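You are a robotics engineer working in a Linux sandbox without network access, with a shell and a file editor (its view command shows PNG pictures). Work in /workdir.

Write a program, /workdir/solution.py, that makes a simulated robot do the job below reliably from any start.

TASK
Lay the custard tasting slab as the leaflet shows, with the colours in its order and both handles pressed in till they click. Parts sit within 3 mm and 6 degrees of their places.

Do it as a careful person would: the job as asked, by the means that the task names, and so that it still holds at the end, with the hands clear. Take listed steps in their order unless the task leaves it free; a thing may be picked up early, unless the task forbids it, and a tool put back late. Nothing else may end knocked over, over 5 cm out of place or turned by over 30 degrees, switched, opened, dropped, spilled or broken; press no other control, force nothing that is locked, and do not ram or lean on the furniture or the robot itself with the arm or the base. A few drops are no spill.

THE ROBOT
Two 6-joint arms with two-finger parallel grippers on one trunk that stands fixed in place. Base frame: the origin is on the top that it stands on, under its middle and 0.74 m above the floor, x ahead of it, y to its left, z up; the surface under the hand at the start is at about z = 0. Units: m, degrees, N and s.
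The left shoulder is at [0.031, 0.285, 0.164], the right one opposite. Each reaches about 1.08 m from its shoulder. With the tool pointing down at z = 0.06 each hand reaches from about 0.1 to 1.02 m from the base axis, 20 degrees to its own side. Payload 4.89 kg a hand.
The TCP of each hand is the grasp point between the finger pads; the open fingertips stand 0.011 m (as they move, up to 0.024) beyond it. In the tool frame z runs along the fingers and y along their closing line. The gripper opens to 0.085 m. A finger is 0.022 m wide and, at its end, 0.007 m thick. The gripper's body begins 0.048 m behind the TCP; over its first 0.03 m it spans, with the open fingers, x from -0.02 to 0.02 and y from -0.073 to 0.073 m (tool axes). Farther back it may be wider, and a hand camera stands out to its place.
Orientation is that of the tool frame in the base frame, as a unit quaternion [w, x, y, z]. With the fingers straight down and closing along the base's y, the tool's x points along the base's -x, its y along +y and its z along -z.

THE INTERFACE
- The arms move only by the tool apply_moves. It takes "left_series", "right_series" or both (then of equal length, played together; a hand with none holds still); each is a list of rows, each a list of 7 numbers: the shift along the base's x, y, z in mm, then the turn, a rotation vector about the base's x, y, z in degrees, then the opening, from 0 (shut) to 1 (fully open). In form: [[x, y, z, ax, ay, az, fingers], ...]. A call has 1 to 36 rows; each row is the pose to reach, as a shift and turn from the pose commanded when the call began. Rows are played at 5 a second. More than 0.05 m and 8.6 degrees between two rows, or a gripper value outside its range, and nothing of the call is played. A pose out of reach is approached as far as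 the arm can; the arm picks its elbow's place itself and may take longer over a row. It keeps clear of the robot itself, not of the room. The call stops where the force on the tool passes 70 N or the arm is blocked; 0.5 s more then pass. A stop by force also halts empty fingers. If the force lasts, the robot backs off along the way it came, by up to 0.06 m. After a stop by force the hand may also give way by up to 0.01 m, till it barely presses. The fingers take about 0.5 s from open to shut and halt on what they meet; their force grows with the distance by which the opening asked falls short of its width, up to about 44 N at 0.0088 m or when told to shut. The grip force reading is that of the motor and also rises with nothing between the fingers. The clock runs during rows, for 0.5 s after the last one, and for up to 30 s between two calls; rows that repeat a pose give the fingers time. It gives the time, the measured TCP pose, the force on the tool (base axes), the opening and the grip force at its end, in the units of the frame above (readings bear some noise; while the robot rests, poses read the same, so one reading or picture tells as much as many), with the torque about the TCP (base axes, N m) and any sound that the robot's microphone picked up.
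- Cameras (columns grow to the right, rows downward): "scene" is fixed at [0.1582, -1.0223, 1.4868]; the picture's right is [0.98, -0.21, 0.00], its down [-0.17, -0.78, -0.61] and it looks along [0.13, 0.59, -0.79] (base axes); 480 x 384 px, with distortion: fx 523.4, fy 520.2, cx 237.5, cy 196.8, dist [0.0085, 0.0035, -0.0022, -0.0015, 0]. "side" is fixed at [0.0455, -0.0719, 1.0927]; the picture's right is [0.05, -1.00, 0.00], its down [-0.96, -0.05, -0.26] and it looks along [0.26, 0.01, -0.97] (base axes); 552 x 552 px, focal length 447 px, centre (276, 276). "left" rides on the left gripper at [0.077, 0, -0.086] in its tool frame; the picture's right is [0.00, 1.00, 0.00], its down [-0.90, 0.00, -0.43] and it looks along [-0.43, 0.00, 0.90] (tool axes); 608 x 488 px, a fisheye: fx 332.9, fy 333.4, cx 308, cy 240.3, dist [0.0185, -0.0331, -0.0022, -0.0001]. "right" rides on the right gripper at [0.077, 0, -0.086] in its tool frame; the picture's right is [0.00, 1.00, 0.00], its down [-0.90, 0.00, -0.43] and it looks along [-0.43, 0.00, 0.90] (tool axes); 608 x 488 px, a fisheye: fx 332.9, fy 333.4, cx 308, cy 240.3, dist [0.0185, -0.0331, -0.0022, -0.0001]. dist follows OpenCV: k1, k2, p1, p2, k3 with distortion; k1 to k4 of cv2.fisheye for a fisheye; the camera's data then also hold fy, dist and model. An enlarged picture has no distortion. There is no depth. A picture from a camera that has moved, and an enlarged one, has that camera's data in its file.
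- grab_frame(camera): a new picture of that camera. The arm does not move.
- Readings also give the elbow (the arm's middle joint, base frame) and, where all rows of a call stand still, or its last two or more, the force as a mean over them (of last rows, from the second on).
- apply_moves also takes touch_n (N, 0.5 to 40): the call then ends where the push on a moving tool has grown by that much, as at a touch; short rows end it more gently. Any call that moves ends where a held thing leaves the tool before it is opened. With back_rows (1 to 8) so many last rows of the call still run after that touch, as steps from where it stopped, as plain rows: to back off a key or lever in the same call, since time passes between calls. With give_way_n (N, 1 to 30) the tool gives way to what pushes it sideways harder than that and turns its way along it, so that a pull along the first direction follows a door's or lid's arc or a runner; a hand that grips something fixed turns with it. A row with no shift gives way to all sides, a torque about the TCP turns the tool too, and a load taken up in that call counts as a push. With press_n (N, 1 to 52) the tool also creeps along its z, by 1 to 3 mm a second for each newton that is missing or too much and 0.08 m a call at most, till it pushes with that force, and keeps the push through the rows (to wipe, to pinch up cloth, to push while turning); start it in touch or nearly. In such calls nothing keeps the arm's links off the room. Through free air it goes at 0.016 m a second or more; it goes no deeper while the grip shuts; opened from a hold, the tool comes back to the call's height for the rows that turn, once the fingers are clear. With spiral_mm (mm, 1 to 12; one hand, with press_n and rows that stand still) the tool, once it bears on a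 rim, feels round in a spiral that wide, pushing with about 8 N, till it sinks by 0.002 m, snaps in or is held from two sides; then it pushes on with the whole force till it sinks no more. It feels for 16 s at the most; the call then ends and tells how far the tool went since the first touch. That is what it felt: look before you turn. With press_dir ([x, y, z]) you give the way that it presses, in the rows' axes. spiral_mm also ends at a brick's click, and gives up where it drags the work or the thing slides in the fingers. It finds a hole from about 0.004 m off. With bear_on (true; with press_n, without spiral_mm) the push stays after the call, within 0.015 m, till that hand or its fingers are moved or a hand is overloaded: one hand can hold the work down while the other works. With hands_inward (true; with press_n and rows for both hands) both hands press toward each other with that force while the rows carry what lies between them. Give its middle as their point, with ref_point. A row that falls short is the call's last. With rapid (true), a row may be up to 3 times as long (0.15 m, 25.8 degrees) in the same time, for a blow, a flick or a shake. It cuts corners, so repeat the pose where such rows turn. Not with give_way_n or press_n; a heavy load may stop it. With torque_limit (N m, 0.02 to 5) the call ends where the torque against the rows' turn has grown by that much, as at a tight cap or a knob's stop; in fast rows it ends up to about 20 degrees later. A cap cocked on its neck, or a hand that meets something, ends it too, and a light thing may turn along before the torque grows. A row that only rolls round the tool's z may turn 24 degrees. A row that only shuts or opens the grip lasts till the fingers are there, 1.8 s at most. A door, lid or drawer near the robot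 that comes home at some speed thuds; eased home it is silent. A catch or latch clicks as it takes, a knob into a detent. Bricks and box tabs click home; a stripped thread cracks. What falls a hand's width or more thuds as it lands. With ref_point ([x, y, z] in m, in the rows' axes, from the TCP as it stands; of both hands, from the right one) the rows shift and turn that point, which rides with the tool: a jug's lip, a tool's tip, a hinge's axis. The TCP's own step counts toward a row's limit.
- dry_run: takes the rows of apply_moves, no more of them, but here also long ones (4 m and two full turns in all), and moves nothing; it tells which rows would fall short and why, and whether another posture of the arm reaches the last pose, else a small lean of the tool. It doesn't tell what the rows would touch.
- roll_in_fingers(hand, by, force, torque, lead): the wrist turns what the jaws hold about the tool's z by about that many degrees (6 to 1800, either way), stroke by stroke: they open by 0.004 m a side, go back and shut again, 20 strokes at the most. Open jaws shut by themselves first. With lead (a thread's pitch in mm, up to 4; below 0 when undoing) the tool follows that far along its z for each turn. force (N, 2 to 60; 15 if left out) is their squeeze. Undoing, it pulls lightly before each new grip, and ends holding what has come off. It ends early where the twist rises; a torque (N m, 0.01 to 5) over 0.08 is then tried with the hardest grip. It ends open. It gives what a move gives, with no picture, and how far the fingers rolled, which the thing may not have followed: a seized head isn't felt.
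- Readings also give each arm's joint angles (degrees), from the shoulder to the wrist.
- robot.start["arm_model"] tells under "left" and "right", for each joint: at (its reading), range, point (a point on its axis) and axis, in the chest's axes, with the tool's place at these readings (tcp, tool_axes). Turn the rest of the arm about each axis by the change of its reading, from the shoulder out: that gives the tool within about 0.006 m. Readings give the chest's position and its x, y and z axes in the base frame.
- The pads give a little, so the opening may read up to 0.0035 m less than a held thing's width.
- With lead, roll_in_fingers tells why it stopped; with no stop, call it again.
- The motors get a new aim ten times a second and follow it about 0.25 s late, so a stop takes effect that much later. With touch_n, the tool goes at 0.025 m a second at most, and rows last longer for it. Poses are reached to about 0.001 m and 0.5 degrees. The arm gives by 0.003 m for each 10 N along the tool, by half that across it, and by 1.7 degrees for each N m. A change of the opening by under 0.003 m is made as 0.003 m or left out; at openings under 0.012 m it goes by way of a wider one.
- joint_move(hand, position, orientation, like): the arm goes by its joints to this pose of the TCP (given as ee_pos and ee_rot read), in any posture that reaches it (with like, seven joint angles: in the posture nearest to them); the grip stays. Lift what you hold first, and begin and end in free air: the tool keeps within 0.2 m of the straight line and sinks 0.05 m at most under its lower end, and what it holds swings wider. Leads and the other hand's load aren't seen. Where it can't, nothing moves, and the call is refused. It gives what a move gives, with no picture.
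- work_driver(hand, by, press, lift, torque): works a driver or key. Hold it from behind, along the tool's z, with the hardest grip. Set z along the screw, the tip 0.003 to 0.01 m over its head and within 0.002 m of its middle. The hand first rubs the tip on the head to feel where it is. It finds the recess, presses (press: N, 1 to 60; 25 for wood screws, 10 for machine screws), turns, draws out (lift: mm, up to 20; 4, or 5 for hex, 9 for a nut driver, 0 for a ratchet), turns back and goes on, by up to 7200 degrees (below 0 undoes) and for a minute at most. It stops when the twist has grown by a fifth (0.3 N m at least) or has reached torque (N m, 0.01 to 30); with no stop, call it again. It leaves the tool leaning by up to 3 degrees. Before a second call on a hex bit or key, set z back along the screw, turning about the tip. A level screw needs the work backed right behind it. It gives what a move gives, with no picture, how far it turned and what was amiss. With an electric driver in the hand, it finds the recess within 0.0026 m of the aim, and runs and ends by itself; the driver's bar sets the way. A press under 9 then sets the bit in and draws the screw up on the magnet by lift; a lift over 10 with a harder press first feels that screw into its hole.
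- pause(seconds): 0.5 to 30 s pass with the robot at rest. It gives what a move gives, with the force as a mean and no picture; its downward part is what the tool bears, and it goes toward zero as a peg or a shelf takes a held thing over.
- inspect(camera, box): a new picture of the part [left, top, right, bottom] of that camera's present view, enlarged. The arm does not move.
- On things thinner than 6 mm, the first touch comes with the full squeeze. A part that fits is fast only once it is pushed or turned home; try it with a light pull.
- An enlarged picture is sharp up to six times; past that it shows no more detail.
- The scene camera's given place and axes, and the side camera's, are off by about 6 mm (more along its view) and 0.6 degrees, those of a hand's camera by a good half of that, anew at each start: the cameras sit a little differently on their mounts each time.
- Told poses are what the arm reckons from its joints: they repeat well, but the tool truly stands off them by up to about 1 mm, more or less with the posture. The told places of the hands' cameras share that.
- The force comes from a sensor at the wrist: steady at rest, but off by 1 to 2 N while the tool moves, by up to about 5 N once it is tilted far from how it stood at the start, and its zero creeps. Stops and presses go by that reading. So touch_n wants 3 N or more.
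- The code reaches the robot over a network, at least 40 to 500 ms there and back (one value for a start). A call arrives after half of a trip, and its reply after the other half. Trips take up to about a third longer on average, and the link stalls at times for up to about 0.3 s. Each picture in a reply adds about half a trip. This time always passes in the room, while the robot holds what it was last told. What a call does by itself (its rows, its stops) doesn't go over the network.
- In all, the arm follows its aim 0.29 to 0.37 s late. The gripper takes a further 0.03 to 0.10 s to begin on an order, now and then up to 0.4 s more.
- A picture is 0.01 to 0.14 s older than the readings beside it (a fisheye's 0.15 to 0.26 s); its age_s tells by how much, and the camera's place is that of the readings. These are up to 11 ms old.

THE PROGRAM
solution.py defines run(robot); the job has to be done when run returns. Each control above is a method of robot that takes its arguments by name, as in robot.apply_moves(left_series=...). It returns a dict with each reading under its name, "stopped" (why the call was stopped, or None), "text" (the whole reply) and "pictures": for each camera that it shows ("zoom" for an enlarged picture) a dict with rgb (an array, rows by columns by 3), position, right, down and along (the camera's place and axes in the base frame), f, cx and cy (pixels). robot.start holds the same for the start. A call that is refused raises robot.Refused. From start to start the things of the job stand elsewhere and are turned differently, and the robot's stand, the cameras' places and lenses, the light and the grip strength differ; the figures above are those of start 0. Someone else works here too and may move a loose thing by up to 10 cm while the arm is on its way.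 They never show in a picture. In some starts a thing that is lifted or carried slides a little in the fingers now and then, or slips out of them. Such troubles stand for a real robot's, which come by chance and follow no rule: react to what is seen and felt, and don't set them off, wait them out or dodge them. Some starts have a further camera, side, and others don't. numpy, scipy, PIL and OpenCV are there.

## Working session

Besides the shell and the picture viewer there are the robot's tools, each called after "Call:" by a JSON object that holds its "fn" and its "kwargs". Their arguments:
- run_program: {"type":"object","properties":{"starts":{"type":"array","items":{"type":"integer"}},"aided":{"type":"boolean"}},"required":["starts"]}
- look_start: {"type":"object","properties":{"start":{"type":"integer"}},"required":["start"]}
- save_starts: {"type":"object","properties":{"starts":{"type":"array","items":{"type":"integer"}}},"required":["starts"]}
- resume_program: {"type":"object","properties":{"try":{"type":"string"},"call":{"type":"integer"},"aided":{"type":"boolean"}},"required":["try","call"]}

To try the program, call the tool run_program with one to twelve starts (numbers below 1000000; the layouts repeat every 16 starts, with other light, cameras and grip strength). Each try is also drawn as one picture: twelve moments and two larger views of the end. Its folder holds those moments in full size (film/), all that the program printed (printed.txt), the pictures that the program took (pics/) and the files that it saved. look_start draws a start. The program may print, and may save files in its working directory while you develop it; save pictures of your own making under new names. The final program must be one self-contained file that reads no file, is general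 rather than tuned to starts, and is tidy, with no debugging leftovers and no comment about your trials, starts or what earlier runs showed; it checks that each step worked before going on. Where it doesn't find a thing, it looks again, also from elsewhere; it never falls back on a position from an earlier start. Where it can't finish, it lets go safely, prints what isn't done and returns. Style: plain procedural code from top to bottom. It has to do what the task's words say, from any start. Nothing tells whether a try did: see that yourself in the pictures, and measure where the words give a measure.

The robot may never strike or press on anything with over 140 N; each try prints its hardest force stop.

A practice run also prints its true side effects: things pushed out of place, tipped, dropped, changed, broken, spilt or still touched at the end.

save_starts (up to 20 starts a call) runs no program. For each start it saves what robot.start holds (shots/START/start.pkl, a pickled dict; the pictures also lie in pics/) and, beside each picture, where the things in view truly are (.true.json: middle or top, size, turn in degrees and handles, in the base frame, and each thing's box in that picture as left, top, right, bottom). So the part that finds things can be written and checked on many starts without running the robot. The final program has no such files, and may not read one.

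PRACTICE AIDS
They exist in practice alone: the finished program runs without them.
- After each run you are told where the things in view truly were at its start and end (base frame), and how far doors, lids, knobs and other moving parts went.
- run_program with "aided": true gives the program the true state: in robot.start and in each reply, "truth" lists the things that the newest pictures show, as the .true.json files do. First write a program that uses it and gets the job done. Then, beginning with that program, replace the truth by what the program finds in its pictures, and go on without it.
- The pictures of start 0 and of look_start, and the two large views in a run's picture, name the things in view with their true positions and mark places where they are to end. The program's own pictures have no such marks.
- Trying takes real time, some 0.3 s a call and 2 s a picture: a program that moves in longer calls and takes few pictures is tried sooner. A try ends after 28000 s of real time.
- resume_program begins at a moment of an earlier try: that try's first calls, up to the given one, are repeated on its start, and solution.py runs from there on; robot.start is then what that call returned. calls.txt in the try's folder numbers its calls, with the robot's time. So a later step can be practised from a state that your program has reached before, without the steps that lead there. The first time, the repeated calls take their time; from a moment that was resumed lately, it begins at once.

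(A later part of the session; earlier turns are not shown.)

```bash
cd /workdir && cat src/j_task.py
```

```text
# ---------------------------------------------------------------- picking, passing and placing

HOVER = 0.026
ATTEMPTS = 12


def take_hold(hand, thing, grip):
    """Shuts the fingers on the thing, which they centre between them."""
    set_fingers(hand, 0)
    dev_log('grip', hand, thing.shape.name, opening(hand), grip.width, state.reply[hand + '_contact_force'])  # dev
    if not has_hold(hand, grip.width):
        set_fingers(hand, openings(grip)[1])
        raise Mishap(f'the fingers missed the {thing.shape.name}')
    offset = apply(inverse(tool(hand)) @ thing.pose, grip.point) - apply(inverse(grip.pose), grip.point)
    state.holds[hand] = Record(**{**vars(grip), 'pose': grip.pose @ pose(-offset * (1, 0, 1)), 'thing': thing})


def release(hand, gap):
    del state.holds[hand]
    set_fingers(hand, gap)


def come_near(hand, T, gap):
    """Takes an empty hand to just behind a pose among the things, and opens it so wide."""
    backed = T @ shift(z=-BACK_OFF)
    make_room(hand, [T, backed])
    travel(hand, risen(backed, gripper(FULL_GAP)))
    state.gaps[hand] = gap
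    glide(hand, backed)


def pick(plan, thing):
    """Stops with the fingertips just over the thing, checks its pose there and takes it."""
    hand, grip = plan.hand, plan.grip
    over = shift(z=max(apply(inverse(grip.pose), thing.shape.corners)[:, 2].min() - fingertip(plan.gap) - 4 * MM, -BACK_OFF))
    try:
        come_near(hand, thing.pose @ grip.pose, plan.gap)
        approach(hand, thing.pose @ grip.pose @ over)
        view = look(hand, middle(thing), thing.shape.radius + 0.02)
        T, support = max((fit(thing, [view], thing.pose, springs((loose, loose, 0.6), (1.5, 1.5, loose)), reaches)
                          for loose, reaches in ((1.5, (3,)), (5, (9, 3)))), key=lambda result: result[1])
        dev_log('pregrasp', thing.shape.name, support, *difference(thing.pose @ pose(grip.point), T @ pose(grip.point)))  # dev
        dev_views('pre', [view], [thing], T)  # dev
        if support < 0.68 or np.linalg.norm(apply(T, grip.point) - apply(thing.pose, grip.point)) > 4 * MM:
            raise Mishap(f'the {thing.shape.name} is not where it was')
        thing.pose = T
        settle(hand, T @ grip.pose @ over)
        approach(hand, T @ grip.pose)
        if grip.shallow:
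            set_fingers(hand, grip.width + 4 * MM)
            glide(hand, tool(hand) @ shift(z=5 * MM), 0.002, touch_n=3.5)
        dev_log('at', *difference(T @ grip.pose, tool(hand)), state.reply[hand + '_contact_force'], state.reply['stopped'] is not None)  # dev
        take_hold(hand, thing, grip)
    except Mishap:
        lose(thing)
        raise
    withdraw(hand)


def measure_hold(hand, views, T):
    """Finds how the thing sits in the fingers, with the tool at T in the views."""
    hold = state.holds[hand]
    guess = T @ inverse(hold.pose)
    rod = guess[:3, :3] @ hold.rod
    looseness = np.linalg.inv(springs((3, 0.6, 3), (1, 5, 1), T[:3, :3]))
    looseness[3:, 3:] += np.outer(rod, rod) * np.radians(12) ** 2

    def attempt(roll, pitch=0, slide=(0, 0, 0), wider=1):
        moved = pose(hold.point) @ turn(hold.rod, roll) @ turn(hold.pose[:3, 1], pitch) @ pose(hold.pose[:3, :3] @ slide - hold.point)
        return fit(hold.thing, views, guess @ moved, np.linalg.inv(wider ** 2 * looseness), (4 * wider, 2 * wider), hold.point)

    found, support = max((attempt(roll) for roll in ((0, -20, 20) if rod.any() else (0,))), key=lambda result: result[1])
    dev_log('hold', hold.thing.shape.name, support, *difference(inverse(T) @ guess @ pose(hold.point), inverse(T) @ found @ pose(hold.point)))  # dev
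    if support < 0.75:
        others = [attempt(rng.normal(0, 25), rng.normal(0, 15), rng.normal(0, (5, 0, 5)) * MM, 2) for _ in range(8)]
        found, support = max([(found, support + 0.05), *others], key=lambda result: result[1])
        dev_log('hold again', support, *difference(inverse(T) @ guess @ pose(hold.point), inverse(T) @ found @ pose(hold.point)))  # dev
    dev_views('hold', views, [hold.thing, state.slab], found)  # dev
    if support < 0.5:
        raise Mishap(f'the {hold.thing.shape.name} was not made out in the hand')
    hold.pose = inverse(found) @ T
    hold.thing.pose = tool(hand) @ inverse(hold.pose)


def hand_over(giver, plan, there):
    taker, hold = OTHER[giver], state.holds[giver]
    thing = hold.thing
    make_room(giver, [plan.pose @ hold.pose])
    travel(giver, plan.pose @ hold.pose)
    travel(taker, thing.pose @ plan.grip.pose @ shift(z=-0.1))
    measure_hold(giver, [look(hand, middle(thing), thing.shape.radius + 0.015) for hand in HANDS], tool(giver))
    plan = handing_over(giver, hold, thing, there, near=plan.grip)
    if plan is None:
        raise Mishap(f'the {thing.shape.name} has shifted in the hand')
    state.gaps[taker] = openings(plan.grip)[0]
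    glide(taker, thing.pose @ plan.grip.pose @ shift(z=-0.07))
    approach(taker, thing.pose @ plan.grip.pose)
    take_hold(taker, thing, plan.grip)
    release(giver, openings(hold)[1])
    glide(giver, tool(giver) @ shift(z=-0.1), 0.012)


def watch(hand, thing, spot, poses):
    """Brings the other hand to where it sees the thing and its place from the side, clear of these poses of the working hand."""
    points = np.vstack([apply(thing.pose, thing.shape.skin[::20]), spot + lathe((0.01, 0), sides=4)])
    own, arms = (tool(hand) @ CAMERA)[:3, 3] - spot, {hand: present(hand, loaded=False)}

    def drawback(line):
        unseen = hidden(Record(pose=pose(spot + 0.3 * line), arms=arms), points, thing).mean()
        return (((angle(line, Z) - 55) / 25) ** 2 + ((angle(line, own) - 85) / 50) ** 2 + 3 * unseen
                + 8 * max(0, 0.6 - abs(line @ tool(hand)[:3, 1])) ** 2)

    others = list(filter(None, [present(hand)] + [reach(hand, T, FULL_GAP) for T in poses]))
    travel(OTHER[hand], viewpoint(OTHER[hand], spot + 0.02 * Z, 0.3, drawback, others))


def look_at_place(hand, spot):
    """Both hands' views of a place on the slab, and the correction from the first hand's frame to the slab's."""
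    views = [look(h, spot + 0.02 * Z, 0.085) for h in (hand, OTHER[hand])]
    return views, [register(view, spot) for view in views][0]


def check_laid(job, views):
    """Measures a laid thing, takes it as not laid if it is out of its place, and tells whether it was made out."""
    thing = job.thing
    seat = min(seats(job), key=lambda goal: angle(goal[:3, 0], thing.pose[:3, 0]))
    yaws, least_support = ((0, -15, 15, 165, 180, 195), 0.82) if job.shape is SPOON else ((0,), 0.74)
    results = [fit(thing, views, guess, springs(1.5, (3, 3, 8)), (4, 2)) for guess in [thing.pose] + [seat @ turn(Z, yaw) for yaw in yaws]]
    T, support = max(results, key=lambda result: result[1] - 0.015 * (angle(result[0][:3, 0], thing.pose[:3, 0]) > 90))
    thing.pose = shift(z=max(0, seat[2, 3] - T[2, 3])) @ T
    distance = np.linalg.norm(middle(thing) - apply(seat, job.shape.middle))
    degrees = angle(T[:3, 2], seat[:3, 2]) if job.yaws is ALL_ROUND else np.linalg.norm(difference(T, seat)[1])
    dev_log('verify', thing.shape.name, [f[1] for f in results], distance, degrees, *difference(seat, T))  # dev
    thing.laid = job.shape is HANDLE or (support > least_support and distance < 2.6 * MM and degrees < 4.6)
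    return support > least_support


def slab_views(hand, spot, radius, azimuths):
    """Views of a part of the slab from several sides."""
    views = [look_from(hand, spot + 0.02 * Z, radius, 0.15 + radius, 40, azimuth * SIDE[hand]) for azimuth in azimuths]
    for view in views:
        register(view, spot)
    return views


def look_again(hand, job):
    """Takes a closer look at a thing that seems out of its place, before it is touched again."""
    if not job.thing.laid:
        views = slab_views(hand, slab_spot(job), 0.085, (160, 80, -110, 0))
        if not check_laid(job, views):
            lose(job.thing)
        dev_views('again', views, [job.thing, state.slab])  # dev


def lower(hand, T, forces):
    """Lowers what the hand holds to a pose, a little harder after each touch; tells whether it got there."""
    for force in forces:
        glide(hand, pose(T[:3, 3] * (0, 0, 1) + tool(hand)[:3, 3] * (1, 1, 0) - 4 * MM * Z, tool(hand)[:3, :3]), 0.003, touch_n=force)
        dev_log('lower', force, *difference(T, tool(hand)), state.reply[hand + '_contact_force'], state.reply['stopped'] is not None, state.clicks)  # dev
        if tool(hand)[2, 3] < T[2, 3] + 2 * MM:
            return True
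    return False


def insert(hand, T):
    """Lowers what the hand holds into its place, trying again a little to each side if it lands on the rim."""
    sideways = unit(T[:3, 1] * (1, 1, 0))
    for along, across in ((0, 0), (1.3, 0), (-1.3, 0), (0, 1.3), (0, -1.3), (2.6, 0), (-2.6, 0)):
        settle(hand, pose((along * cross(sideways, Z) + across * sideways + 20 * Z) * MM) @ T)
        if lower(hand, T, (4, 7, 10)):
            return True
    return False


def leave(hand, job, gap):
    """Lets go of a thing in its place and checks how it sits."""
    release(hand, gap)
    withdraw(hand)
    set_fingers(hand, FULL_GAP)
    views, _ = look_at_place(hand, slab_spot(job))
    check_laid(job, views)
    dev_views('done', views, [job.thing, state.slab])  # dev
    look_again(hand, job)


def place(hand, job, plan):
    """Hovers over the place, measures the thing against the slab, sets it in; a spoon is then turned true if need be."""
    hold, goal = state.holds[hand], plan.goal
    thing, spot = hold.thing, slab_spot(job)
    hover = shift(z=HOVER) @ goal
    make_room(hand, [goal @ hold.pose])
    travel(hand, risen(hover @ hold.pose, present(hand).boxes))
    approach(hand, hover @ hold.pose)
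    backed = goal @ hold.pose @ shift(z=-BACK_OFF)
    watch(hand, thing, spot, [goal @ hold.pose, backed, risen(backed, gripper(FULL_GAP))])
    for _ in range(3):
        views, correction = look_at_place(hand, spot)
        before = hold.pose
        measure_hold(hand, views, correction @ tool(hand))
        offset, rotation = difference(goal @ before, goal @ hold.pose)
        if np.linalg.norm(offset) < 3 * MM and np.linalg.norm(rotation) < 3:
            break
        if access(hand, goal @ hold.pose, hold, scene_round(spot, thing)) is None:
            raise Mishap(f'the {thing.shape.name} has shifted in the hand')
        approach(hand, inverse(correction) @ hover @ hold.pose)
    T = inverse(correction) @ goal @ hold.pose
    state.clicks = 0
    if not insert(hand, T):
        raise Mishap(f'the {thing.shape.name} does not go into its place')
    if job.shape is HANDLE:
        for force in (16, 24, 34):
            if not state.clicks or tool(hand)[2, 3] > T[2, 3] + 0.7 * MM and force < 30:
                lower(hand, T, [force])
        if not state.clicks:
            raise Mishap('the handle did not click')
    T, thing.pose = tool(hand), correction @ thing.pose
    leave(hand, job, plan.gap)
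    if job.shape is SPOON and thing.pose is not None:
        twist = difference(thing.pose, goal)[1][2]
        turned = pose(spot) @ turn(Z, twist) @ pose(-spot) @ T
        if 2.5 < abs(twist) < 20 and access(hand, turned, hold, scene_round(spot, thing)):
            thing.laid = False
            come_near(hand, T, plan.gap)
            approach(hand, T)
            take_hold(hand, thing, hold)
            glide(hand, turned)
            leave(hand, job, plan.gap)
    if not thing.laid:
        raise Mishap(f'the {thing.shape.name} does not sit right')


def carry(hand, job):
    """Sets down what the hand holds, or passes it to the other hand if that can do it better."""
    hold = state.holds[hand]
    there = destination(hold.thing, job)
    direct = placing(hand, hold, there)
    passed = None if direct and direct.cost < HANDING_OVER + 0.5 else handing_over(hand, hold, hold.thing, there)
    dev_log('carry', hand, direct and direct.cost, passed and passed.cost)  # dev
    if passed and (direct is None or passed.cost < direct.cost):
        hand_over(hand, passed, there)
    elif direct:
        place(hand, job, direct)
    else:
        put_aside(hand)
        raise Mishap(f'the {hold.thing.shape.name} cannot be laid as it is held')


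def put_aside(hand):
    """Sets what the hand holds on a free part of the table, in a way that it can rest."""
    hold, points = state.holds[hand], surroundings()
    thing = hold.thing
    ways = [(leaning(T @ hold.pose), T) for rest in thing.shape.rests for T in (rest, rest @ turn(Z, 180))]
    resting = min([*ways, (5, DOWN @ inverse(hold.pose))], key=lambda way: way[0])[1]
    resting = shift(*-apply(resting, thing.shape.middle)[:2], -apply(resting, thing.shape.corners)[:, 2].min()) @ resting
    room = np.minimum(cKDTree(points[:, :2]).query(TABLE_SPOTS[:, :2])[0], 0.09)
    spots = TABLE_SPOTS[np.argsort(0.03 * np.linalg.norm(TABLE_SPOTS - middle(thing), axis=1) - room)[:60]]
    downs = [pose(spot) @ turn(Z, yaw) @ resting @ hold.pose for spot in spots for yaw in range(0, 360, 45)]
    for T in downs:
        arms = [reach(hand, shift(z=z) @ T, FULL_GAP) for z in (0, 0.12)]
        if all(arm and arm_room(arm, points) > 0 and abs(arm.joints[5]) < 100 for arm in arms):
            make_room(hand, [T])
            travel(hand, shift(z=0.12) @ T)
            break
    glide(hand, shift(z=-tool(hand)[2, 3]) @ tool(hand), 0.004, touch_n=4)
    release(hand, openings(hold)[0])
    lose(thing)
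    withdraw(hand)


def push(plan, thing):
    """Slides a thing that no grip can get at out into the open."""
    hand, T = plan.hand, plan.pose
    make_room(hand, [T, pose(plan.offset) @ T])
    travel(hand, risen(T, gripper(FULL_GAP)))
    set_fingers(hand, 0)
    lose(thing)
    glide(hand, shift(z=8 * MM) @ T, 0.006, touch_n=4) or glide(hand, T, 0.002, touch_n=4)
    dev_log('push down', *difference(T, tool(hand)), state.reply[hand + '_contact_force'], state.reply['stopped'] is not None)  # dev
    start = tool(hand)
    glide(hand, pose(plan.offset) @ start, 0.004, touch_n=5)
    dev_log('push end', *difference(start, tool(hand)), state.reply[hand + '_contact_force'], plan.offset)  # dev
    thing.last_place += tool(hand)[:3, 3] - start[:3, 3]
    glide(hand, tool(hand) @ shift(z=-BACK_OFF), 0.012)


def fetch(job):
    """Picks up a thing for the job; one that already lies at its place comes first."""
    things = [thing for thing in state.things if thing.shape is job.shape and not thing.laid]
    if job.thing is not None:
        things = [job.thing]
    if all(thing.pose is None for thing in things):
        search(things)
    known = [thing for thing in things if thing.pose is not None]
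    for thing in sorted(known, key=lambda thing: np.linalg.norm(middle(thing) - seats(job)[0, :3, 3]) - 20 * middle(thing)[2]):
        plan = plan_pick(thing, job)
        dev_log('plan', thing.shape.name, middle(thing), plan and (plan.hand, plan.cost, plan.grip.point, plan.gap, angle((thing.pose @ plan.grip.pose)[:3, 2], -Z)))  # dev
        if plan:
            job.thing = thing
            return pick(plan, thing)
    plan = plan_push(known[0])
    if plan:
        push(plan, known[0])
    for thing in known:
        lose(thing)
    raise Mishap(f'no grip on the {job.shape.name} is free')


def clear_away():
    """After a mishap, brings both hands up into free air."""
    for hand in sorted(HANDS, key=lambda hand: hand in state.holds):
        if underside(tool(hand), present(hand).boxes) < TRANSIT - 0.01 or arms_apart(present(hand), present(OTHER[hand])) < 0.015:
            if hand not in state.holds and state.gaps[hand] == 0:
                set_fingers(hand, 0.02)
            withdraw(hand)


def lay(job):
    """Gets one part into its place, trying again after a mishap."""
    mishaps = 0
    while job.thing is None or not job.thing.laid:
        try:
            if mishaps:
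                clear_away()
            if state.slab.doubted:
                find_slab(next(hand for hand in HANDS if hand not in state.holds))
            if state.holds:
                carry(next(iter(state.holds)), job)
            else:
                fetch(job)
        except Mishap as mishap:
            mishaps += 1
            print(f'{job.name}: {mishap}')
            dev_log('MISHAP', job.name, mishap)  # dev
            if mishaps == ATTEMPTS:
                raise


# ---------------------------------------------------------------- the job

def list_jobs(order):
    """The leaflet's steps, one entry for each part."""
    rows = [*((HANDLE, x, 0, 36, (0, 180)) for x in HANDLE_XS),
            *((POTS[flavour], x, POT_Y, -8, ALL_ROUND) for flavour, x in zip(order, POT_XS)),
            *((LID, x, POT_Y, 22, ALL_ROUND) for x in POT_XS),
            *((TAGS[flavour], x, SLOT_Y, -9, (0, 180)) for flavour, x in zip(order, POT_XS)),
            (SHAKER, 0, BACK_Y, -8.4, ALL_ROUND), *((SPOON, x, BACK_Y, 38.2, (0,)) for x in SPOON_XS)]
    return [Record(name=f'{form.name} at {x} mm', shape=form, place=shift(x * MM, y * MM, z * MM), yaws=yaws, thing=None)
            for form, x, y, z, yaws in rows]


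def add_things(forms):
    things = [Record(shape=form, pose=None, laid=False, last_place=None) for form in forms]
    state.things += things
    return things


def get_bearings():
    """Finds the slab, the leaflet, the walls and the parts, and gives the order of the flavours."""
    state.slab, state.leaflet, *posts = add_things([SLAB, LEAFLET, POST, POST])
    for post, hand in zip(posts, HANDS):
        post.pose = pose(shoulder(hand) * (1, 1, 0))
    for hand in HANDS:
        park(hand)
    order = read_leaflet('right')
    find_slab('right')
    beside = state.slab.pose[:3, 3] + 0.34 * Y * [[1], [-1]]
    survey('right', beside[1], 0.2, add_things([BOARDS['right'], *[HANDLE] * 2, *[SPOON] * 4, *TAGS.values()]))
    find_slab('left')
    view = look_from('left', np.array([0.4, 0.42, 0]), 0.4, 0.48)
    edges = (table_edge([view], np.linspace((0.45, 0.3, 0), (0.45, 0.58, 0), 12), X) - 0.04,
             table_edge([view], np.linspace((0.2, 0.45, 0), (0.55, 0.45, 0), 12), Y))
    state.walls = np.maximum(state.walls, edges)
    dev_log('walls', edges)  # dev
    survey('left', beside[0], 0.2, add_things([BOARDS['left'], *POTS.values(), *[LID] * 4, SHAKER]))
    dev_log('missing', [thing.shape.name for thing in state.things if thing.pose is None])  # dev
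    return order


def inspect_slab(jobs):
    """Looks over the finished slab from both ends, to see that no part has been disturbed."""
    for hand in HANDS:
        centre = state.slab.pose[:3, 3]
        near = [job for job in jobs if job.shape.kind != 'pot' and (slab_spot(job) - centre)[1] * SIDE[hand] > 0]
        views = slab_views(hand, centre + 0.08 * SIDE[hand] * Y, 0.125, (180, 110, 50))
        for job in near:
            check_laid(job, views)
        dev_views('final', views, state.things)  # dev
        for job in near:
            look_again(hand, job)


def run(robot):
    vars(state).update(robot=robot, reply=robot.start, things=[], holds={}, white={}, calibrated=set(), clicks=0, walls=np.array([0.63, 0.6]),
                       mount={hand: np.eye(4) for hand in HANDS}, gaps={hand: FULL_GAP for hand in HANDS})
    jobs = list_jobs(FLAVOURS)
    try:
        jobs = list_jobs(get_bearings())
        for job in jobs:
            dev_log('JOB', job.name)  # dev
            lay(job)
        inspect_slab(jobs)
        for job in jobs:
            lay(job)
    except Mishap as mishap:
        print(f'Stopping: {mishap}')
    try:
        clear_away()
        for hand in list(state.holds):
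            put_aside(hand)
        for hand in HANDS:
            park(hand)
    except Mishap as mishap:
        print(f'The hands could not be put away: {mishap}')
    undone = [job.name for job in jobs if job.thing is None or not job.thing.laid]
    print('Not done: ' + ', '.join(undone) if undone else 'The slab is laid.')
```

```bash
cd /workdir && cat src/a_head.py src/f_room.py src/g_motion.py src/h_look.py
```

```text
"""Lays the custard tasting slab. Lengths are in metres, angles in degrees, poses are 4 x 4 matrices."""
import functools
import itertools
from types import SimpleNamespace as Record

import cv2
import numpy as np
from scipy.optimize import linear_sum_assignment
from scipy.spatial import ConvexHull, cKDTree
from scipy.spatial.distance import cdist
from scipy.spatial.transform import Rotation

MM = 0.001
HANDS = ('left', 'right')
OTHER = {'left': 'right', 'right': 'left'}
SIDE = {'left': 1, 'right': -1}
X, Y, Z = np.eye(3)
rng = np.random.default_rng(0)
state = Record()


class Mishap(Exception):
    """Something did not go as planned."""


# ---------------------------------------------------------------- poses

def pose(position=(0, 0, 0), axes=np.eye(3)):
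    T = np.eye(4)
    T[:3, :3], T[:3, 3] = axes, position
    return T


def shift(x=0, y=0, z=0):
    return pose((x, y, z))


def turn(axis, degrees=1):
    return pose(axes=cv2.Rodrigues(np.radians(np.multiply(axis, float(degrees))))[0])


def inverse(T):
    return pose(-T[:3, 3] @ T[:3, :3], T[:3, :3].T)


def apply(T, points):
    return np.asarray(points) @ T[:3, :3].T + T[:3, 3]


def unit(v):
    return v / (np.linalg.norm(v, axis=-1, keepdims=True) + 1e-12)


def cross(a, b):
    return np.array([a[1] * b[2] - a[2] * b[1], a[2] * b[0] - a[0] * b[2], a[0] * b[1] - a[1] * b[0]])


def angle(a, b):
    return np.degrees(np.arccos(np.clip(unit(a) @ unit(b), -1, 1)))


def difference(A, B):
    """The shift and the rotation vector that take pose A to pose B, in the outer frame."""
    return B[:3, 3] - A[:3, 3], Rotation.from_matrix(B[:3, :3] @ A[:3, :3].T).as_rotvec(degrees=True)


def displaced(T, offset, rotation=(0, 0, 0)):
    return pose(T[:3, 3] + offset, turn(rotation)[:3, :3] @ T[:3, :3])


def block(xs, ys, zs):
    return np.array(list(itertools.product(xs, ys, zs)), float)


# ---------------------------------------------------------------- room to move

TRANSIT, BACK_OFF = 0.09, 0.05
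PARKED = np.array([15, -25, 65, 40, 90, 0])
TABLE_SPOTS = block(np.arange(0.14, 0.6, 0.02), np.arange(-0.42, 0.56, 0.02), [0])
TRUNK = np.linspace((0.01, 0, 0.03), (-0.2, 0, 0.9), 25)


def surroundings(left_out=None):
    """Points on all that stands about, from the lowest to the highest."""
    absent = [left_out] + [hold.thing for hold in state.holds.values()]
    points = np.vstack([apply(thing.pose, thing.shape.skin) for thing in state.things
                        if thing.pose is not None and not any(thing is other for other in absent)])
    points = points[points[:, 2] > 2 * MM]
    return points[np.argsort(points[:, 2])]


def above(points, height):
    return points[np.searchsorted(points[:, 2], height):]


def underside(T, boxes):
    corners, radii = box_points(T, boxes)
    return (corners[:, 2] - radii).min()


def risen(T, boxes):
    """The pose, raised if need be so that the hand passes over any loose part."""
    return shift(z=max(0, TRANSIT - underside(T, boxes))) @ T


def hand_room(points, T, boxes, enough=0.02):
    """How far a hand is from the points and from the table, up to what is enough."""
    height = underside(T, boxes)
    points = above(points, height - enough)
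    low, high = (boxes[:, :3] - boxes[:, 6:]).min(0), (boxes[:, 3:6] + boxes[:, 6:]).max(0)
    near = (np.abs((points - T[:3, 3]) @ T[:3, :3] - (low + high) / 2) < (high - low) / 2 + enough).all(1)
    return box_distances(points[near], T, boxes).min(initial=min(height, enough))


def arm_room(arm, points):
    """The room that an arm has to spare from the walls, the trunk, the things and itself."""
    corners, radii = box_points(arm.pose, arm.boxes)
    centres, radii = np.vstack([corners, arm.balls]), np.append(radii, np.full(len(arm.balls), LINK_RADIUS))
    wrist = arm.balls[-5:]
    return min((state.walls - centres[:, :2] - radii[:, None]).min(), (cdist(TRUNK, centres) - radii).min() - 0.055,
               cdist(wrist, above(points, wrist[:, 2].min() - 0.1)).min(initial=wrist[:, 2].min()) - LINK_RADIUS - 0.01,
               box_distances(arm.balls[:11], arm.pose, arm.boxes).min() - 0.092)


def hands_apart(A, a_boxes, B, b_boxes):
    sides = ((*box_points(A, a_boxes, LATTICE), B, b_boxes), (*box_points(B, b_boxes, LATTICE), A, a_boxes))
    return min((box_distances(points, T, boxes) - radii).min() for points, radii, T, boxes in sides)


def arms_apart(a, b):
    """The room between two arms; their links are given 2 cm more than their hands."""
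    links = min(cdist(a.balls, b.balls).min() - LINK_RADIUS, box_distances(a.balls, b.pose, b.boxes).min(),
                box_distances(b.balls, a.pose, a.boxes).min()) - LINK_RADIUS - 0.02
    return links if links > 0.2 else min(links, hands_apart(a.pose, a.boxes, b.pose, b.boxes))


def rows_through(hand, corners):
    """Joint angles along straight legs in joint space, as far apart as rows may be."""
    rows = []
    for first, last in zip(corners, corners[1:]):
        shares = np.linspace(0, 1, 25)
        poses = [forward(hand, first + share * (last - first))[0] for share in shares]
        steps = [max(np.linalg.norm(offset) / 0.036, np.linalg.norm(rotation) / 6.5) + 1e-6
                 for offset, rotation in map(difference, poses, poses[1:])]
        run = np.append(0, np.cumsum(steps))
        rows += [first + share * (last - first) for share in np.interp(np.linspace(0, run[-1], int(run[-1]) + 2)[1:], run, shares)]
    return rows


def route(first, last, other, gap, load, tries=80):
    """Tool poses that take an arm from one stance to another, clear of everything; None if no way is found."""
    hand, points = first.hand, surroundings()

    def spare(arm):
        return np.array([arm_room(arm, points), hand_room(points, arm.pose, arm.boxes) - 0.018,
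                         underside(arm.pose, arm.boxes) - TRANSIT + 0.01, arms_apart(arm, other) - 0.02,
                         0 if load is None else (max(angle(end.pose[:3, 2], -Z) for end in (first, last)) + 10
                                                 - angle(arm.pose[:3, 2], -Z)) * MM])

    ends = [(arm.pose[:3, 3], spare(arm)) for arm in (first, last)]

    def is_clear(arm):
        needed = [np.minimum(0, room + 0.15 * max(0, np.linalg.norm(arm.pose[:3, 3] - at) - 0.03)) for at, room in ends]
        return (spare(arm) > np.minimum(*needed) - 2 * MM).all()

    def detours():
        yield []
        for height in (0.04, 0.1, 0.18):
            yield [reach(hand, shift(z=height) @ arm.pose, gap) for arm in (first, last)]
        for spread in np.linspace(0.03, 0.15, tries):
            middle = forward(hand, first.joints + rng.uniform(0.2, 0.8) * (last.joints - first.joints))[0]
            yield [reach(hand, displaced(middle, rng.normal((0, 0, spread), spread), rng.normal(0, 80 * spread, 3)), gap, load)]
        yield [stance(hand, PARKED, gap, load)]

    for detour in detours():
        if all(arm and is_clear(arm) for arm in detour):
            arms = [stance(hand, joints, gap, load) for joints in rows_through(hand, [arm.joints for arm in (first, *detour, last)])]
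            if all(map(is_clear, arms)):
                return [arm.pose for arm in arms]
    return None


# ---------------------------------------------------------------- moving the arms
# state.holds tells for each hand that holds a thing how it does so: its pose is that of the tool in the thing's frame.

def tool(hand):
    w, x, y, z = state.reply[hand + '_ee_rot']
    return pose(state.reply[hand + '_ee_pos'], Rotation.from_quat([x, y, z, w]).as_matrix())


def opening(hand):
    return round(state.reply[hand + '_grip_width'], 4)


def load(hand):
    hold = state.holds.get(hand)
    return apply(inverse(hold.pose), hold.thing.shape.corners) if hold else None


def present(hand, loaded=True):
    joints = solve(hand, tool(hand))
    if joints is None:
        joints = np.delete(state.reply[hand + '_joint angles'], 2)
    return stance(hand, joints, opening(hand), load(hand) if loaded else None)


def has_hold(hand, width):
    return -max(1.6 * MM, min(width / 4, 5 * MM)) < opening(hand) - width < 3 * MM


def send(hand, moves, **options):
    """Plays shifts and turns as one call, and keeps track of what the hands hold."""
    rows = [[*map(float, offset / MM), *map(float, rotation), state.gaps[hand] / FULL_GAP] for offset, rotation in moves]
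    try:
        state.reply = state.robot.apply_moves(**{hand + '_series': rows}, **options)
    except state.robot.Refused as refusal:
        raise Mishap(f'a move was refused: {refusal}') from None
    dev_reply(hand, rows, options)  # dev
    state.clicks += 'snap' in state.reply['text'] or 'click' in state.reply['text']
    for holder, hold in list(state.holds.items()):
        hold.thing.pose = tool(holder) @ inverse(hold.pose)
        if not has_hold(holder, hold.width):
            del state.holds[holder]
            lose(hold.thing)
            raise Mishap(f'the {hold.thing.shape.name} slipped out')


def play(hand, poses, **options):
    """Moves the tool through the poses, and tells whether a touch ended the move."""
    while poses:
        moves = list(itertools.takewhile(lambda move: np.linalg.norm(move[1]) < 150, (difference(tool(hand), T) for T in poses[:36])))
        send(hand, moves, **options)
        if state.reply['stopped'] and 'touch_n' in options:
            return True
        offset, rotation = difference(tool(hand), poses[len(moves) - 1])
        if state.reply['stopped'] or np.linalg.norm(offset) > 0.012 or np.linalg.norm(rotation) > 4:
            raise Mishap(f'the {hand} arm did not get through: {state.reply["stopped"] or "it fell short"}')
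        poses = poses[len(moves):]
    return False


def glide(hand, T, step=0.02, **options):
    """Moves the tool along a straight line, and tells whether a touch ended the move."""
    start = tool(hand)
    offset, rotation = difference(start, T)
    count = int(max(np.linalg.norm(offset) / step, np.linalg.norm(rotation) / 4)) + 1
    return play(hand, [displaced(start, offset * k / count, rotation * k / count) for k in range(1, count + 1)], **options)


def approach(hand, T):
    """Moves the tool slowly along a line that ought to be free."""
    if glide(hand, T, 0.006, touch_n=6) and np.linalg.norm(difference(tool(hand), T)[0]) > 2 * MM:
        raise Mishap(f'the {hand} hand touched something on its way')


def settle(hand, T):
    for _ in range(3):
        offset, rotation = difference(tool(hand), T)
        if np.linalg.norm(offset) > 0.35 * MM or np.linalg.norm(rotation) > 0.3:
            glide(hand, T)


def set_fingers(hand, gap):
    state.gaps[hand] = gap
    send(hand, [(np.zeros(3), np.zeros(3))])


def travel(hand, T):
    """Takes the tool to a pose through free air, with an empty hand wide open; the other arm gives way if it must."""
    gap = opening(hand) if hand in state.holds else FULL_GAP
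    last = reach(hand, T, gap, load(hand))
    if last is None:
        raise Mishap(f'the {hand} arm cannot reach its goal')
    first = stance(hand, present(hand).joints, gap, load(hand))
    poses = route(first, last, present(OTHER[hand]), gap, load(hand))
    if poses is None and OTHER[hand] not in state.holds and not is_parked(OTHER[hand]) and np.abs(last.joints - PARKED).max() > 1:
        park(OTHER[hand])
        poses = route(first, last, present(OTHER[hand]), gap, load(hand))
    if poses is None:
        raise Mishap(f'the {hand} arm finds no free way')
    state.gaps[hand] = 0 if hand in state.holds else FULL_GAP
    play(hand, poses + [T, T])


def is_parked(hand):
    return np.abs(present(hand).joints - PARKED).max() < 2


def park(hand):
    if not is_parked(hand):
        travel(hand, forward(hand, PARKED)[0])


def make_room(hand, poses):
    """Parks the other arm if it is near where this one is about to work, or would be shut in by it."""
    other = present(OTHER[hand])
    retreat = [stance(other.hand, joints, FULL_GAP) for joints in np.linspace(other.joints, PARKED, 6)[:-1]]
    arms = filter(None, [reach(hand, T, FULL_GAP, load(hand)) for T in poses])
    if any(arms_apart(arm, other) < 0.03 for arm in arms for other in retreat):
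        park(OTHER[hand])


def withdraw(hand):
    """Brings a hand out from among the things: an empty one along its fingers first, then upward."""
    if hand not in state.holds:
        glide(hand, tool(hand) @ shift(z=-BACK_OFF), 0.012)
        glide(hand, risen(tool(hand), gripper(FULL_GAP)))
    else:
        glide(hand, risen(tool(hand), present(hand).boxes), 0.012)


# ---------------------------------------------------------------- looking

def look(hand, target, radius):
    """An enlarged picture of a ball round the target, from where the hand is."""
    lens, local = state.robot.start['pictures'][hand], apply(inverse(tool(hand) @ CAMERA), target)
    size = np.array(lens['rgb'].shape[1::-1])
    half = min(lens['f'] * np.arctan(radius / np.linalg.norm(local)), size[1] / 2)
    centre = (lens['cx'], lens['cy']) + lens['f'] * np.radians(angle(local, Z)) * unit(local[:2])
    centre = np.clip(centre, half, size - half)
    reply = state.robot.inspect(camera=hand, box=[int(edge) for edge in (*(centre - half), *(centre + half))])
    return make_view(hand, reply['pictures']['zoom'], {h: present(h, loaded=False) for h in HANDS})


def bearing(tilt, azimuth):
    return turn(Z, azimuth) @ turn(Y, tilt)


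def viewpoint(hand, target, distance, drawback, others, heading=None):
    """The tool's pose for a look at the target; drawback rates the directions to look from.

    Others are stances of the other arm to keep clear of; the first is the one that it has meanwhile.
    """
    points, now, best = surroundings(), stance(hand, present(hand).joints, FULL_GAP), (np.inf, None)
    bearings = [bearing(tilt, azimuth) for tilt in (0, 15, 25, 35, 45, 55, 65) for azimuth in range(0, 360, 15 if tilt else 360)]
    for cost, B in sorted(((drawback(B[:3, 2]), B) for B in bearings), key=lambda entry: entry[0]):
        choices = []
        for scale, spin in itertools.product((1, 0.85, 1.2), range(0, 360, 30)) if cost < best[0] else ():
            T = pose(target) @ B @ shift(z=distance * scale) @ turn(Z, spin) @ turn(X, 170) @ inverse(CAMERA)
            arm = reach(hand, T, FULL_GAP) if angle(T[:3, 2], -Z) < 60 else None
            if arm:
                effort = np.abs(arm.joints - now.joints).max() / 300 if heading is None else angle(T[:3, 1], turn(Z, heading)[:3, 1]) / 60
                choices.append((cost + effort + 3 * abs(scale - 1) + (angle(T[:3, 2], -Z) / 70) ** 2, arm))
        for total, arm in sorted(choices, key=lambda entry: entry[0]):
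            if (total < best[0] and arm_room(arm, points) > 0.005 and underside(arm.pose, arm.boxes) > TRANSIT
                    and hand_room(points, arm.pose, arm.boxes, 0.04) > 0.03 and all(arms_apart(arm, other) > 0.025 for other in others)):
                total += 4 * (route(now, arm, others[0], FULL_GAP, None, tries=0) is None)
                best = min(best, (total, arm.pose), key=lambda entry: entry[0])
    if best[1] is None:
        raise Mishap(f'the {hand} hand finds no place to look from')
    return best[1]


def look_from(hand, target, radius, distance, tilt=0, azimuth=0, heading=None):
    """Goes as near to that side of the target as the arm can, and takes a picture."""
    other = present(OTHER[hand]) if OTHER[hand] in state.holds else stance(OTHER[hand], PARKED, FULL_GAP)
    T = viewpoint(hand, target, distance, lambda line: (angle(line, bearing(tilt, azimuth)[:3, 2]) / 12) ** 2, [other], heading)
    make_room(hand, [T])
    travel(hand, T)
    return look(hand, target, radius)


def middle(thing):
    return apply(thing.pose, thing.shape.middle)


def lose(thing):
    """Forgets a thing's pose, but for where it was last."""
    if thing.pose is not None:
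        thing.last_place, thing.pose = middle(thing), None


def survey(hand, centre, radius, wanted, spin=0, least_support=0.7):
    """Looks at a part of the table from all round, checks the things known there and seeks the wanted ones."""
    centre = np.array([*centre[:2], 0.02])
    views = [look_from(hand, centre, 1.2 * radius, 0.2 + radius)]
    views += [look_from(hand, centre, radius, 0.17 + radius, 35, azimuth * SIDE[hand] + spin) for azimuth in (80, 170, -100, -10)]
    doubted = []
    for thing in [thing for thing in state.things if thing.pose is not None and not thing.laid]:
        if thing.shape.kind == 'board' and np.linalg.norm(middle(thing) - centre) < 0.25:
            T, support = fit(thing, views, thing.pose, ON_TABLE, (12, 4))
        elif thing.shape.loose and sightings(thing, views, thing.pose) > 2:
            T, support = fit(thing, views, thing.pose, springs(2, 4), (4,))
        else:
            continue
        dev_log('recheck', thing.shape.name, support, *difference(thing.pose, T))  # dev
        if support > (0.7 if thing.shape.loose else 0.55):
            thing.pose = T
        else:
            doubted.append((thing, thing.pose))
            lose(thing)
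    sought = [thing for thing in state.things if any(thing is other for other in wanted + [thing for thing, _ in doubted])]
    for _, alike in itertools.groupby(sought, lambda thing: id(thing.shape)):
        find(list(alike), views, least_support)
    for thing, T in doubted:
        thing.pose = T if thing.pose is None and not (thing.shape.loose and clashes(thing.shape, T)) else thing.pose
    dev_views('survey', views, state.things)  # dev


def search(things):
    """Looks for lost things, first where they were last and then all over the table, until one of them is found."""
    spots = [thing.last_place for thing in things if thing.last_place is not None][:1]
    spots += sorted(block((0.27, 0.45), (-0.4, -0.2, 0, 0.22, 0.44), [0]), key=lambda spot: np.linalg.norm(spot - spots[0]) if spots else 0)
    for least_support, spot in itertools.product((0.78, 0.68), spots):
        for _ in range(2):
            survey('left' if spot[1] > 0.03 else 'right', spot, 0.16, things, rng.uniform(-25, 25), least_support)
            found = [thing for thing in things if thing.pose is not None]
            if not found:
                break
            if np.linalg.norm((middle(found[0]) - spot)[:2]) < 0.1:
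                return
            spot = middle(found[0])
            for thing in found:
                lose(thing)
    raise Mishap(f'no {things[0].shape.name} was found')


def register(view, spot):
    """Moves the view so that the slab round the spot lies where it is known to be, and gives that correction."""
    slab = state.slab
    T, support = fit(slab, [view], slab.pose, springs(2, 0.25), (3,), apply(inverse(slab.pose), spot))
    dev_log('register', view.hand, support, apply(T @ inverse(slab.pose), spot) - spot, difference(slab.pose, T)[1])  # dev
    if support < 0.5:
        slab.doubted = True
        raise Mishap('the slab is not where it was')
    correction = slab.pose @ inverse(T)
    view.pose = correction @ view.pose
    return correction


def read_leaflet(hand):
    """Finds the leaflet at the back of the table and gives the order of the flavours."""
    for y, distance, tilt in ((0.03, 0.42, 45), (-0.08, 0.46, 35), (0.14, 0.46, 35), (0.03, 0.5, 55)):
        view = look_from(hand, np.array([0.6, y, 0.12]), 0.27, distance, tilt, 180, heading=0)
        find_leaflet(state.leaflet, view)
        order = state.leaflet.pose is not None and read_order(view, state.leaflet)
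        dev_views('leaflet', [view], [state.leaflet])  # dev
        if order:
            return order
    raise Mishap('the leaflet could not be read')


def find_slab(hand):
    """Finds the slab, with what is laid on it, and fits the hand's camera to it."""
    slab, before = state.slab, state.slab.pose
    for spot in ((0.37, 0.03), (0.33, -0.1), (0.33, 0.16), (0.27, 0.03)):
        view = look_from(hand, np.array([*spot, 0.02]), 0.26, 0.42, heading=0)
        slab.pose = None
        if hand not in state.calibrated:
            take_white(hand, [view], slab)
        find([slab], [view])
        if slab.pose is None:
            continue
        views = [view] + [look_from(hand, slab.pose[:3, 3], 0.17, 0.3, tilt, azimuth * SIDE[hand], heading)
                          for tilt, azimuth, heading in ((25, 90, 90), (35, 180, 0), (25, -60, -90))]
        for _ in range(2):
            share = calibrate(hand, views, slab)
            ways = [fit(slab, views, slab.pose @ turn(Z, yaw), springs((2, 2, 0.2), (0.05, 0.05, 1)), (2,)) for yaw in (0, 180)]
            slab.pose, support = max(ways, key=lambda way: way[1])
            dev_log('calibrate', hand, share, [w[1] for w in ways], slab.pose[:3, 3], *difference(np.eye(4), state.mount[hand]))  # dev
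        dev_views('slab', views, [slab])  # dev
        if share > 0.7 and support > 0.7:
            take_white(hand, views, slab)
            for thing in state.things:
                if thing.laid:
                    thing.pose = slab.pose @ inverse(before) @ thing.pose
            slab.doubted = False
            state.calibrated.add(hand)
            return
        state.mount[hand] = np.eye(4)
    slab.pose = before
    raise Mishap('the slab was not found')
```

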